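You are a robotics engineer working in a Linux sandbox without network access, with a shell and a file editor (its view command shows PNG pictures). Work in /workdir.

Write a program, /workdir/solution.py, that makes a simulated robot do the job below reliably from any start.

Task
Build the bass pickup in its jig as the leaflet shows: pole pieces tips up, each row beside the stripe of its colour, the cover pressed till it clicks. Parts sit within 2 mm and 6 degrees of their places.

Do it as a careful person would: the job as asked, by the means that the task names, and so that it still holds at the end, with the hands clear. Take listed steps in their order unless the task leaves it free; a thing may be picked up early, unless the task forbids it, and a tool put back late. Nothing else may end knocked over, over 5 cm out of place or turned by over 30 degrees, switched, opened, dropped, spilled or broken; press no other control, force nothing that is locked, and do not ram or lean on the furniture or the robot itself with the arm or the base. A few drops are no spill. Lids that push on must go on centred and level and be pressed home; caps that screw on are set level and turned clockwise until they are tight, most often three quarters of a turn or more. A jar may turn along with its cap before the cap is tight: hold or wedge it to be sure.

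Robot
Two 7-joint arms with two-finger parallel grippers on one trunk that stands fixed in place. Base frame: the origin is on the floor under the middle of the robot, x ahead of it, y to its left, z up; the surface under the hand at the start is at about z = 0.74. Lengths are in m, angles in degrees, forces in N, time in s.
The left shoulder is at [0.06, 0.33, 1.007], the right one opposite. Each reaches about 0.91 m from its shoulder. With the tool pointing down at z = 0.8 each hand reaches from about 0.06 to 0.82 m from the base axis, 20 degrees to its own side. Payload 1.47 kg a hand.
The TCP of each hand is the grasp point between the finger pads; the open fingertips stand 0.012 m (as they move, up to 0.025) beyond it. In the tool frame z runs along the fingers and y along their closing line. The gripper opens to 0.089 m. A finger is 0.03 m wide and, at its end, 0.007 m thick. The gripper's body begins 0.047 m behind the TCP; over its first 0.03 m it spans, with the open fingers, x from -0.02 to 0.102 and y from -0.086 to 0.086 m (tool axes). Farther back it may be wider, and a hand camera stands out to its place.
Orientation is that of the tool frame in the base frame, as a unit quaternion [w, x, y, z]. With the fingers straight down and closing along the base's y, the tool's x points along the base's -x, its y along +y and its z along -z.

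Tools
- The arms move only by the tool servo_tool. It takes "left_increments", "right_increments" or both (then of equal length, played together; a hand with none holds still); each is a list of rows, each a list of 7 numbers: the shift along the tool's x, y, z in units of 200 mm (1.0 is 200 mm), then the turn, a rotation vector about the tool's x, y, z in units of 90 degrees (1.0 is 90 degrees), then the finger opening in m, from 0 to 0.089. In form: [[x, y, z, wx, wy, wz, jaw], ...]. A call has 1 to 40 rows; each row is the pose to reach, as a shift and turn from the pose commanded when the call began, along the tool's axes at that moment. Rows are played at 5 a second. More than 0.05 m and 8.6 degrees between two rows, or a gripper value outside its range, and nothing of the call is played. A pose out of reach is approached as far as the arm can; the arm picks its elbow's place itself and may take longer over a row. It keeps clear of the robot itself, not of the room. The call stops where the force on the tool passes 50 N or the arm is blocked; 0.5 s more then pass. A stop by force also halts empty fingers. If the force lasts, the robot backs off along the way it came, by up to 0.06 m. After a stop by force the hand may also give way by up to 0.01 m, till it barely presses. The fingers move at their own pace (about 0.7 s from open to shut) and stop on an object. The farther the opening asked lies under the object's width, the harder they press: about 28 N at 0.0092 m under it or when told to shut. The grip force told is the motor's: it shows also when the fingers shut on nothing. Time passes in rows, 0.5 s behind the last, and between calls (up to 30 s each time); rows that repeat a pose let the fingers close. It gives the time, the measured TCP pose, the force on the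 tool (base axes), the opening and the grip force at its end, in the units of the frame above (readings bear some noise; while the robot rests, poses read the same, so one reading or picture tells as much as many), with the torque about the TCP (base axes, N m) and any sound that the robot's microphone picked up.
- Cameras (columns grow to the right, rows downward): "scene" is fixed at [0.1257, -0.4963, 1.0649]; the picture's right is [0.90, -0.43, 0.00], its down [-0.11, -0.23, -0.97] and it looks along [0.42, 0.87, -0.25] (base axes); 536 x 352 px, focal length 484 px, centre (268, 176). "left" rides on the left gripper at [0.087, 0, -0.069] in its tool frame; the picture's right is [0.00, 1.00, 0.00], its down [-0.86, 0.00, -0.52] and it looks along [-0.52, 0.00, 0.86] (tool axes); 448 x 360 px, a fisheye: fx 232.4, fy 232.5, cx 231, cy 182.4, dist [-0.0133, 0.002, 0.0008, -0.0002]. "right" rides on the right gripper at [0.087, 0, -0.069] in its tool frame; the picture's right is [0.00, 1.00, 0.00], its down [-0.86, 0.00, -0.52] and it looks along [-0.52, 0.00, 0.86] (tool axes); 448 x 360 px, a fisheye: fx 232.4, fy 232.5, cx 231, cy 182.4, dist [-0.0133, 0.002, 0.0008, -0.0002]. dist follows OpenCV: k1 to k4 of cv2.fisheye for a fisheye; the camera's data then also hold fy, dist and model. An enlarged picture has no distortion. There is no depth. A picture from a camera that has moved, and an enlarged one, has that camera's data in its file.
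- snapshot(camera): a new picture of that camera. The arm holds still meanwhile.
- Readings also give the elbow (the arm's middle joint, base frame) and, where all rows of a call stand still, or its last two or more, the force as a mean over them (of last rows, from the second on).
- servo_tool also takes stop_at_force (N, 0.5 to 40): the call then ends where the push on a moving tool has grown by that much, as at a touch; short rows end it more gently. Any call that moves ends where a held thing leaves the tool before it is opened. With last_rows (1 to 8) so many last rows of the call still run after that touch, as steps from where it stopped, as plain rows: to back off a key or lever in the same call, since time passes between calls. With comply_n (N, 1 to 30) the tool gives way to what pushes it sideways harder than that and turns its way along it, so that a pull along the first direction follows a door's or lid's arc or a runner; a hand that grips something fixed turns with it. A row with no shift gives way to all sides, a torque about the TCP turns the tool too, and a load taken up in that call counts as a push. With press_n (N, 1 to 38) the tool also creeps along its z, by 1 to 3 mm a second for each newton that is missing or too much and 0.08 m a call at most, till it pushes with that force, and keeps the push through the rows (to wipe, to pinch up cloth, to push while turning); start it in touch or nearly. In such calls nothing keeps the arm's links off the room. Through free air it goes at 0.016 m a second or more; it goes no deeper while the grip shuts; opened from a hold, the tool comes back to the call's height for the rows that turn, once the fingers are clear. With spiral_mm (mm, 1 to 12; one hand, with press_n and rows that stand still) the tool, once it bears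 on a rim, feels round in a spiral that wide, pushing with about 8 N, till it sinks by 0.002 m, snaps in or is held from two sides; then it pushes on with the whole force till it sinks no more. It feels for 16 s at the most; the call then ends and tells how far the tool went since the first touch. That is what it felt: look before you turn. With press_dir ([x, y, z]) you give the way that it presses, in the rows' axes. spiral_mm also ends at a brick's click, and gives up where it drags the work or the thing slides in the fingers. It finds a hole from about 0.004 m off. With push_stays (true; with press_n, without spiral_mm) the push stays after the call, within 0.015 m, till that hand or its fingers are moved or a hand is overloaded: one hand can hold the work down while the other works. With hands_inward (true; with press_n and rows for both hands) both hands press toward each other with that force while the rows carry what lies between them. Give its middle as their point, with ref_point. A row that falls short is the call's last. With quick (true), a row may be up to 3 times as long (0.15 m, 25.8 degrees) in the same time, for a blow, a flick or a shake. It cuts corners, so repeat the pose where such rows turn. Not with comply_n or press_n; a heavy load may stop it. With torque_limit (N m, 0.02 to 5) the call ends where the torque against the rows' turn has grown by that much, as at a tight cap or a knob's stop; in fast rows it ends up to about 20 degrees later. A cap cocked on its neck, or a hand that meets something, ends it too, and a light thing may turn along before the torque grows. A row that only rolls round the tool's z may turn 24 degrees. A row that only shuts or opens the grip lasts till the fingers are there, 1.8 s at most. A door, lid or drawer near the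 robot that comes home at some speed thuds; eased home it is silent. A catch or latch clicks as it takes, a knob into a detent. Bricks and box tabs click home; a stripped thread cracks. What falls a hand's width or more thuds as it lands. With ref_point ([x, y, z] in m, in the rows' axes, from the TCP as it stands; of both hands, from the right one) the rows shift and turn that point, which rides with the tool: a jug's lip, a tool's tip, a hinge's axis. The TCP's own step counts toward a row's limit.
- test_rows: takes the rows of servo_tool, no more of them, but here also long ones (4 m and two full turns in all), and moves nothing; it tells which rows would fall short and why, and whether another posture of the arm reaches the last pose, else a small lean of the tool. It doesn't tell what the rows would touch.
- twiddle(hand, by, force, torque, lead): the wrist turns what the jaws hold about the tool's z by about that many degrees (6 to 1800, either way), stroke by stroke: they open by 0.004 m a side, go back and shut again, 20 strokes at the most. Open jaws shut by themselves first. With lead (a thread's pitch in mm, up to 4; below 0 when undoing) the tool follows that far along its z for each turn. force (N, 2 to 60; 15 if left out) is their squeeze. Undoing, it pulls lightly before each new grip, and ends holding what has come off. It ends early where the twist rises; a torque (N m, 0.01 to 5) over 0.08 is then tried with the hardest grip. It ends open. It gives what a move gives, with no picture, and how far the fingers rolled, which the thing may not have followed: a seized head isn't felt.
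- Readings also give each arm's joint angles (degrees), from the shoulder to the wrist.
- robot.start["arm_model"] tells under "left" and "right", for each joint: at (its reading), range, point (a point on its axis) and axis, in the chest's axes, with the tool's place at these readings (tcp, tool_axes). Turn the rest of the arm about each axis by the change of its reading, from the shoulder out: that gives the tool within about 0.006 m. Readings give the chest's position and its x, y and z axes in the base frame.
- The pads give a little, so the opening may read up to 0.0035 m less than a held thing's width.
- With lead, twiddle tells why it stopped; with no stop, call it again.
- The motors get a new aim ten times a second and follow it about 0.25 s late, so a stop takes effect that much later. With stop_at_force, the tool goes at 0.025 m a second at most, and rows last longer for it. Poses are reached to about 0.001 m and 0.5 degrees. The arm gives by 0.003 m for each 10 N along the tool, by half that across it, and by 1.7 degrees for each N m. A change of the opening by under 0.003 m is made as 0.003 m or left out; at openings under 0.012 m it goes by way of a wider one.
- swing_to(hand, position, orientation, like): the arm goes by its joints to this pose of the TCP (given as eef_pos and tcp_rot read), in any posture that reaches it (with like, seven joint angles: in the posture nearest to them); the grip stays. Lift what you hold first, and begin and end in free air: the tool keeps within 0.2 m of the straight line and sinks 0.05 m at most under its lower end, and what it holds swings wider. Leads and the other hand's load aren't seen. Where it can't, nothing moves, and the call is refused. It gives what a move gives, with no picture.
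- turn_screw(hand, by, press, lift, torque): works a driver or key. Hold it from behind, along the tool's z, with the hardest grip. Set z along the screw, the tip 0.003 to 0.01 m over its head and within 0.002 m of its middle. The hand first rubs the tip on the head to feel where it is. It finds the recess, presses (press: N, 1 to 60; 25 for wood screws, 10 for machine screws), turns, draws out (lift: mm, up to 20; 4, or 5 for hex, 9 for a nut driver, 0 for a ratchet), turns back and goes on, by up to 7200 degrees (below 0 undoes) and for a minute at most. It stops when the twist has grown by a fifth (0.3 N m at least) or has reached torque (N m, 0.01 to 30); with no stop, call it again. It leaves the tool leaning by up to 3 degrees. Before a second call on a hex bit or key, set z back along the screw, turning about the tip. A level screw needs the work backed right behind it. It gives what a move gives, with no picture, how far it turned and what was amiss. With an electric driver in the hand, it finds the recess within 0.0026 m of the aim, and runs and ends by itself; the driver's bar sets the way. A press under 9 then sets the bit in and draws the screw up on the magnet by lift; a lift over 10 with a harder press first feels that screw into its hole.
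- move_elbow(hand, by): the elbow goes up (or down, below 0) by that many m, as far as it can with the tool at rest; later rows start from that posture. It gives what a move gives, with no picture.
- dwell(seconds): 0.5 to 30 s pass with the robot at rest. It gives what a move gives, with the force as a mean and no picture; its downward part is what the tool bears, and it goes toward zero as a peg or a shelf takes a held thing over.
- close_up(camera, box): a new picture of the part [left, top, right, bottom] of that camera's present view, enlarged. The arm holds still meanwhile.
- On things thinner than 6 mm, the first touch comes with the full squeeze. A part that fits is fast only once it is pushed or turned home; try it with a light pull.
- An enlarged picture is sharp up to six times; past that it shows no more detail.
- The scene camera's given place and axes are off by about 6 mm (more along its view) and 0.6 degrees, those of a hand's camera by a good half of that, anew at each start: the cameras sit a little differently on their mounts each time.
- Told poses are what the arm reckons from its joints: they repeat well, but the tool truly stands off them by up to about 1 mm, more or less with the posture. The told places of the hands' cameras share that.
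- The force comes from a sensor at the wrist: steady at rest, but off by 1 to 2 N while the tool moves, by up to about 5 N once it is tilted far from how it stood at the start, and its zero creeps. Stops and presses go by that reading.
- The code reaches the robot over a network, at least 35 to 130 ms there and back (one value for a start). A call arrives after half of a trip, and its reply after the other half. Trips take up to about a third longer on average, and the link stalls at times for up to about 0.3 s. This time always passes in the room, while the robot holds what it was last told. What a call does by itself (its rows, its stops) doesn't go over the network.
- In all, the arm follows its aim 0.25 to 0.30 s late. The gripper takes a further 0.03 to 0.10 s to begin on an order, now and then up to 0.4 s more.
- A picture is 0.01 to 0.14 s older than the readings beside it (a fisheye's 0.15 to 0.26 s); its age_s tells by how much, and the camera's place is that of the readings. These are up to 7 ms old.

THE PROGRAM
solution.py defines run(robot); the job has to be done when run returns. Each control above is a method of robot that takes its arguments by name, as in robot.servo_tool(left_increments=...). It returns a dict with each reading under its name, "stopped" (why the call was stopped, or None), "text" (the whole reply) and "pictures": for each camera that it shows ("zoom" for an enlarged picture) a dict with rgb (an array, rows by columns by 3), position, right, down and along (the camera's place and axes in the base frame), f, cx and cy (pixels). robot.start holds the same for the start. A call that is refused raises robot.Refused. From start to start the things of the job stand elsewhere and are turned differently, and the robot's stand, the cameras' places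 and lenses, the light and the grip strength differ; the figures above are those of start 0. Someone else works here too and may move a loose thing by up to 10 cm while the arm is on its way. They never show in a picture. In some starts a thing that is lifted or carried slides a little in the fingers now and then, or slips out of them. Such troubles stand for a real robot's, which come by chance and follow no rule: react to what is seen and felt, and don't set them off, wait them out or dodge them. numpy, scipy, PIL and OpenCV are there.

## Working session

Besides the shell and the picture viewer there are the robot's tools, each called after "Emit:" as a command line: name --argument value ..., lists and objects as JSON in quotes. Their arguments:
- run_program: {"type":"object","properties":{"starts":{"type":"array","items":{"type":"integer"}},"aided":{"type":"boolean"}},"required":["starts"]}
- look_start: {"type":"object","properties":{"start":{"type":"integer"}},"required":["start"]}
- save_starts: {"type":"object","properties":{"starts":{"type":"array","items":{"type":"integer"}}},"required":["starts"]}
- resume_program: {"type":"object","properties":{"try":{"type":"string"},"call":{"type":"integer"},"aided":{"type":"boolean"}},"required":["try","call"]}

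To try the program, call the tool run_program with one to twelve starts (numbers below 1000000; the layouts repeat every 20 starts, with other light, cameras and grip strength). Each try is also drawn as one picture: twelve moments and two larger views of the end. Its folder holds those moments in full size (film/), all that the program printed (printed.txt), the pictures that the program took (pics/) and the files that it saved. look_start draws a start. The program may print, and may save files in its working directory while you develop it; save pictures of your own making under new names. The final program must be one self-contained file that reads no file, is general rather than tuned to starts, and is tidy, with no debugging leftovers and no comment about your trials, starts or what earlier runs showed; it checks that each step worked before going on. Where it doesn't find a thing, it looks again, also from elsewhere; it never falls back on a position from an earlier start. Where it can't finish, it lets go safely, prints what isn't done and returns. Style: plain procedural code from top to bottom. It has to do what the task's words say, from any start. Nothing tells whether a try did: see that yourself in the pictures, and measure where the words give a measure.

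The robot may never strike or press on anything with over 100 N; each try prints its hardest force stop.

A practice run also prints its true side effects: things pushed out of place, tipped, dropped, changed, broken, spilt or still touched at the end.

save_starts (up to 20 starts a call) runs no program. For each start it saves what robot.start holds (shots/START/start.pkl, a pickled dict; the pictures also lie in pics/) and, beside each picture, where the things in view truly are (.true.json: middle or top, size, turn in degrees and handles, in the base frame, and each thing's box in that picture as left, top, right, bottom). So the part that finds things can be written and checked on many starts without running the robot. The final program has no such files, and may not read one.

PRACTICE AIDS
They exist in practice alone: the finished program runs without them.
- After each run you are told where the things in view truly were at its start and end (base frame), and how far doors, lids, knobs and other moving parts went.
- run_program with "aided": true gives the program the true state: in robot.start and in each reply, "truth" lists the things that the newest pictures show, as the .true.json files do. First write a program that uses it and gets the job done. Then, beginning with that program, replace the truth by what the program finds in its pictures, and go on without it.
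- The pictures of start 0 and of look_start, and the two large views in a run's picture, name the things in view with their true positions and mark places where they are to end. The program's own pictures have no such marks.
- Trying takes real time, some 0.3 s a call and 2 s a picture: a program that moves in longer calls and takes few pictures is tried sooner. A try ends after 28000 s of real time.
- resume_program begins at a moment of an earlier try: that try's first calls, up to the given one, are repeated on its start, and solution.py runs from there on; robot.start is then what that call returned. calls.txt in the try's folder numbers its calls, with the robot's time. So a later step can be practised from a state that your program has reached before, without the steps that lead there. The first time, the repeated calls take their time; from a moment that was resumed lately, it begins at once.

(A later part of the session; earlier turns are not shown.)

View /workdir/tmp/m.png

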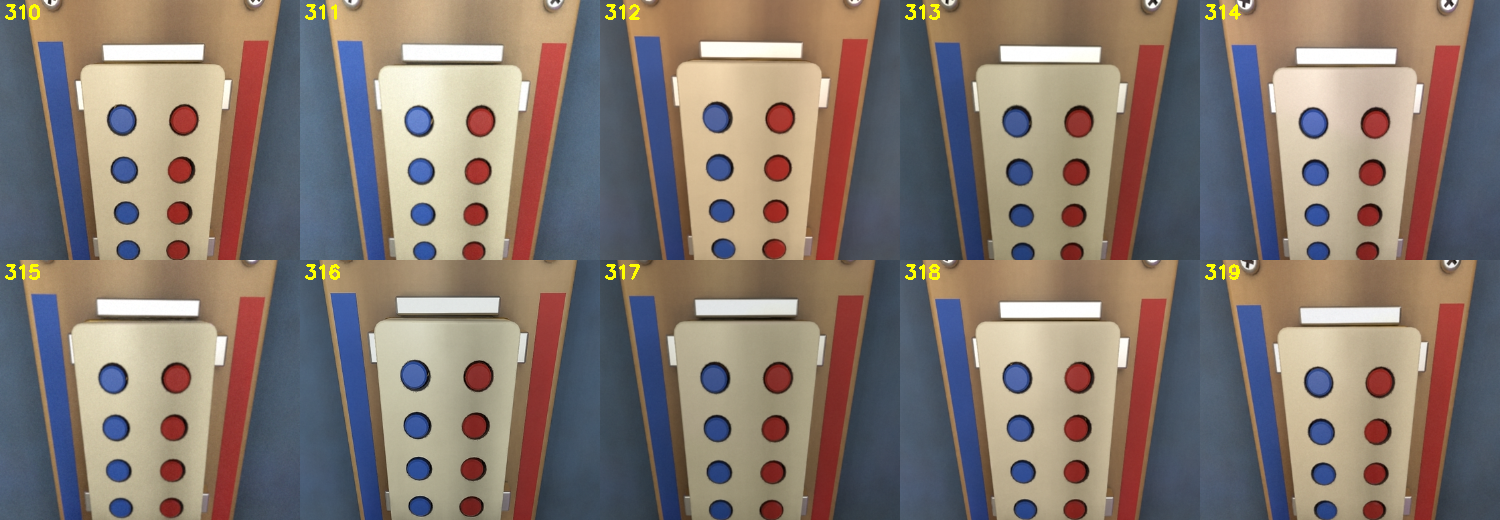

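View /workdir/tmp/a.png

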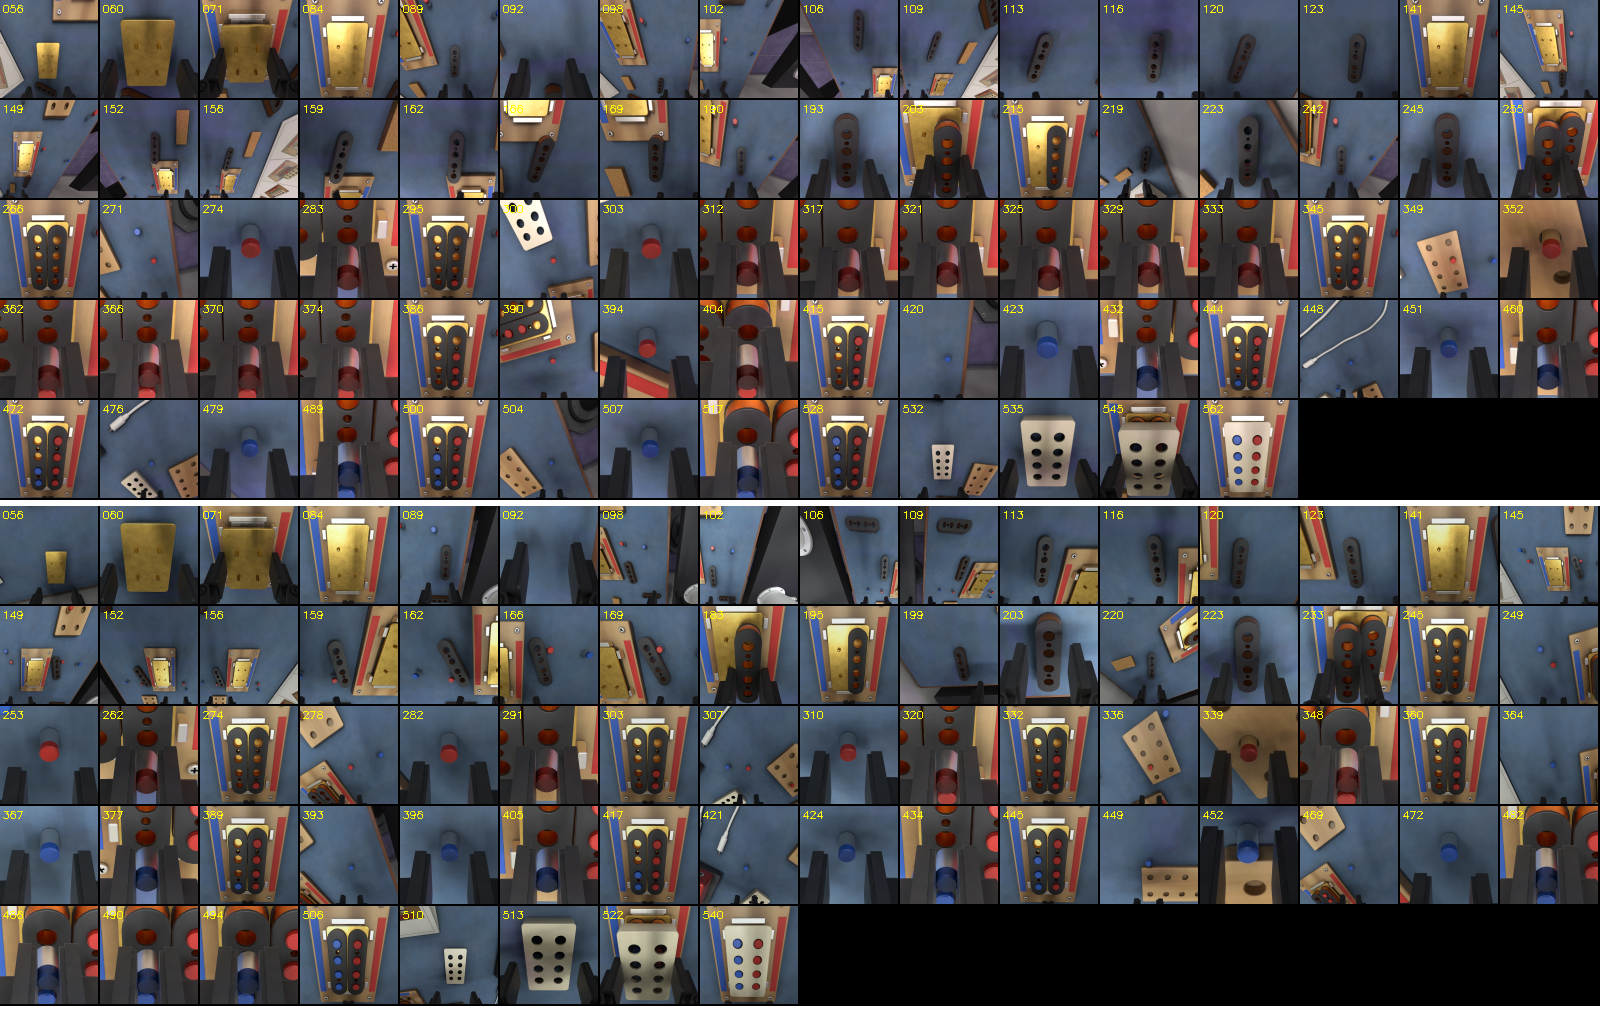

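View /workdir/tmp/b.png

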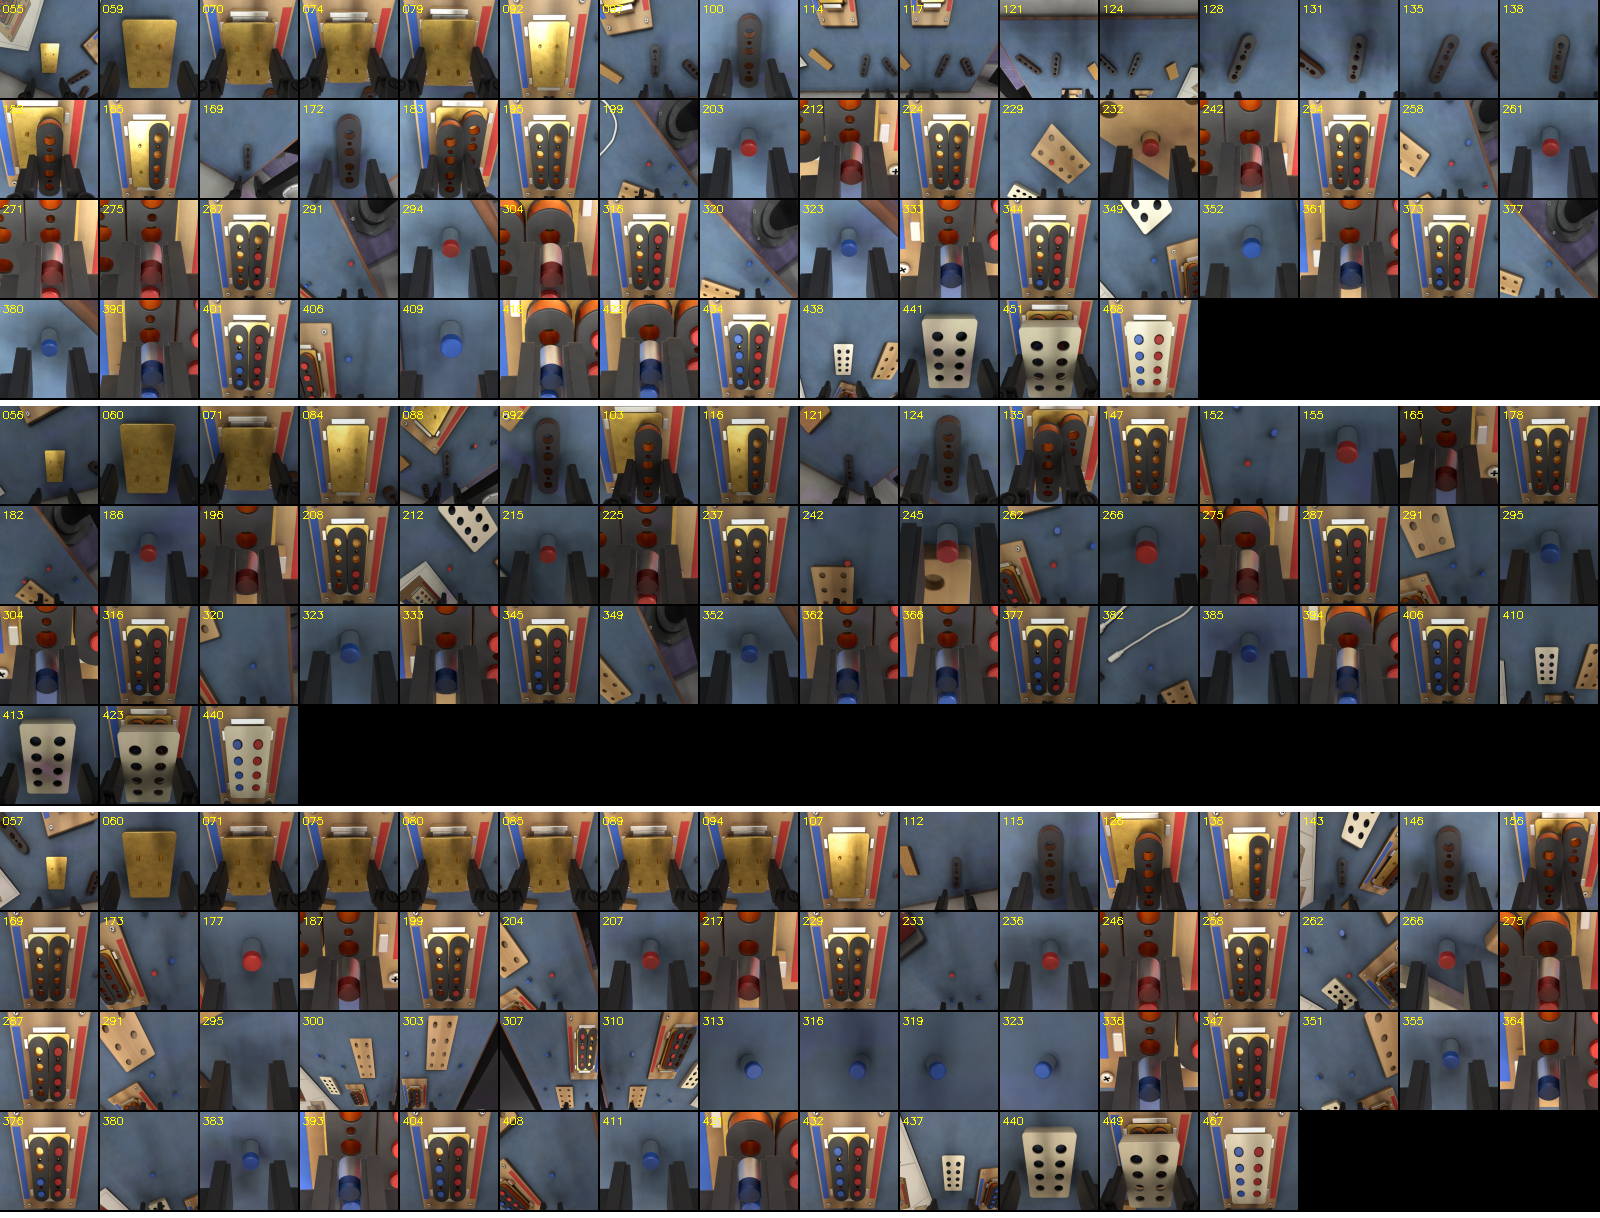

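```bash
cd /workdir && cmp solution.py final_v2.py && echo same && python3 -m py_compile solution.py && echo compiles && wc -l solution.py && grep -nE "open\(|truth|dbg|pickle|imwrite|\.save\(" solution.py; grep -nE "^(import|from) " solution.py; grep -n "def run" solution.py
```

```text
same
compiles
1560 solution.py
7:from itertools import product
9:import cv2
10:import numpy as np
11:from scipy.ndimage import gaussian_filter1d, map_coordinates
12:from scipy.optimize import least_squares
13:from scipy.spatial import KDTree
14:from scipy.spatial.transform import Rotation
1545:def run(robot):
```

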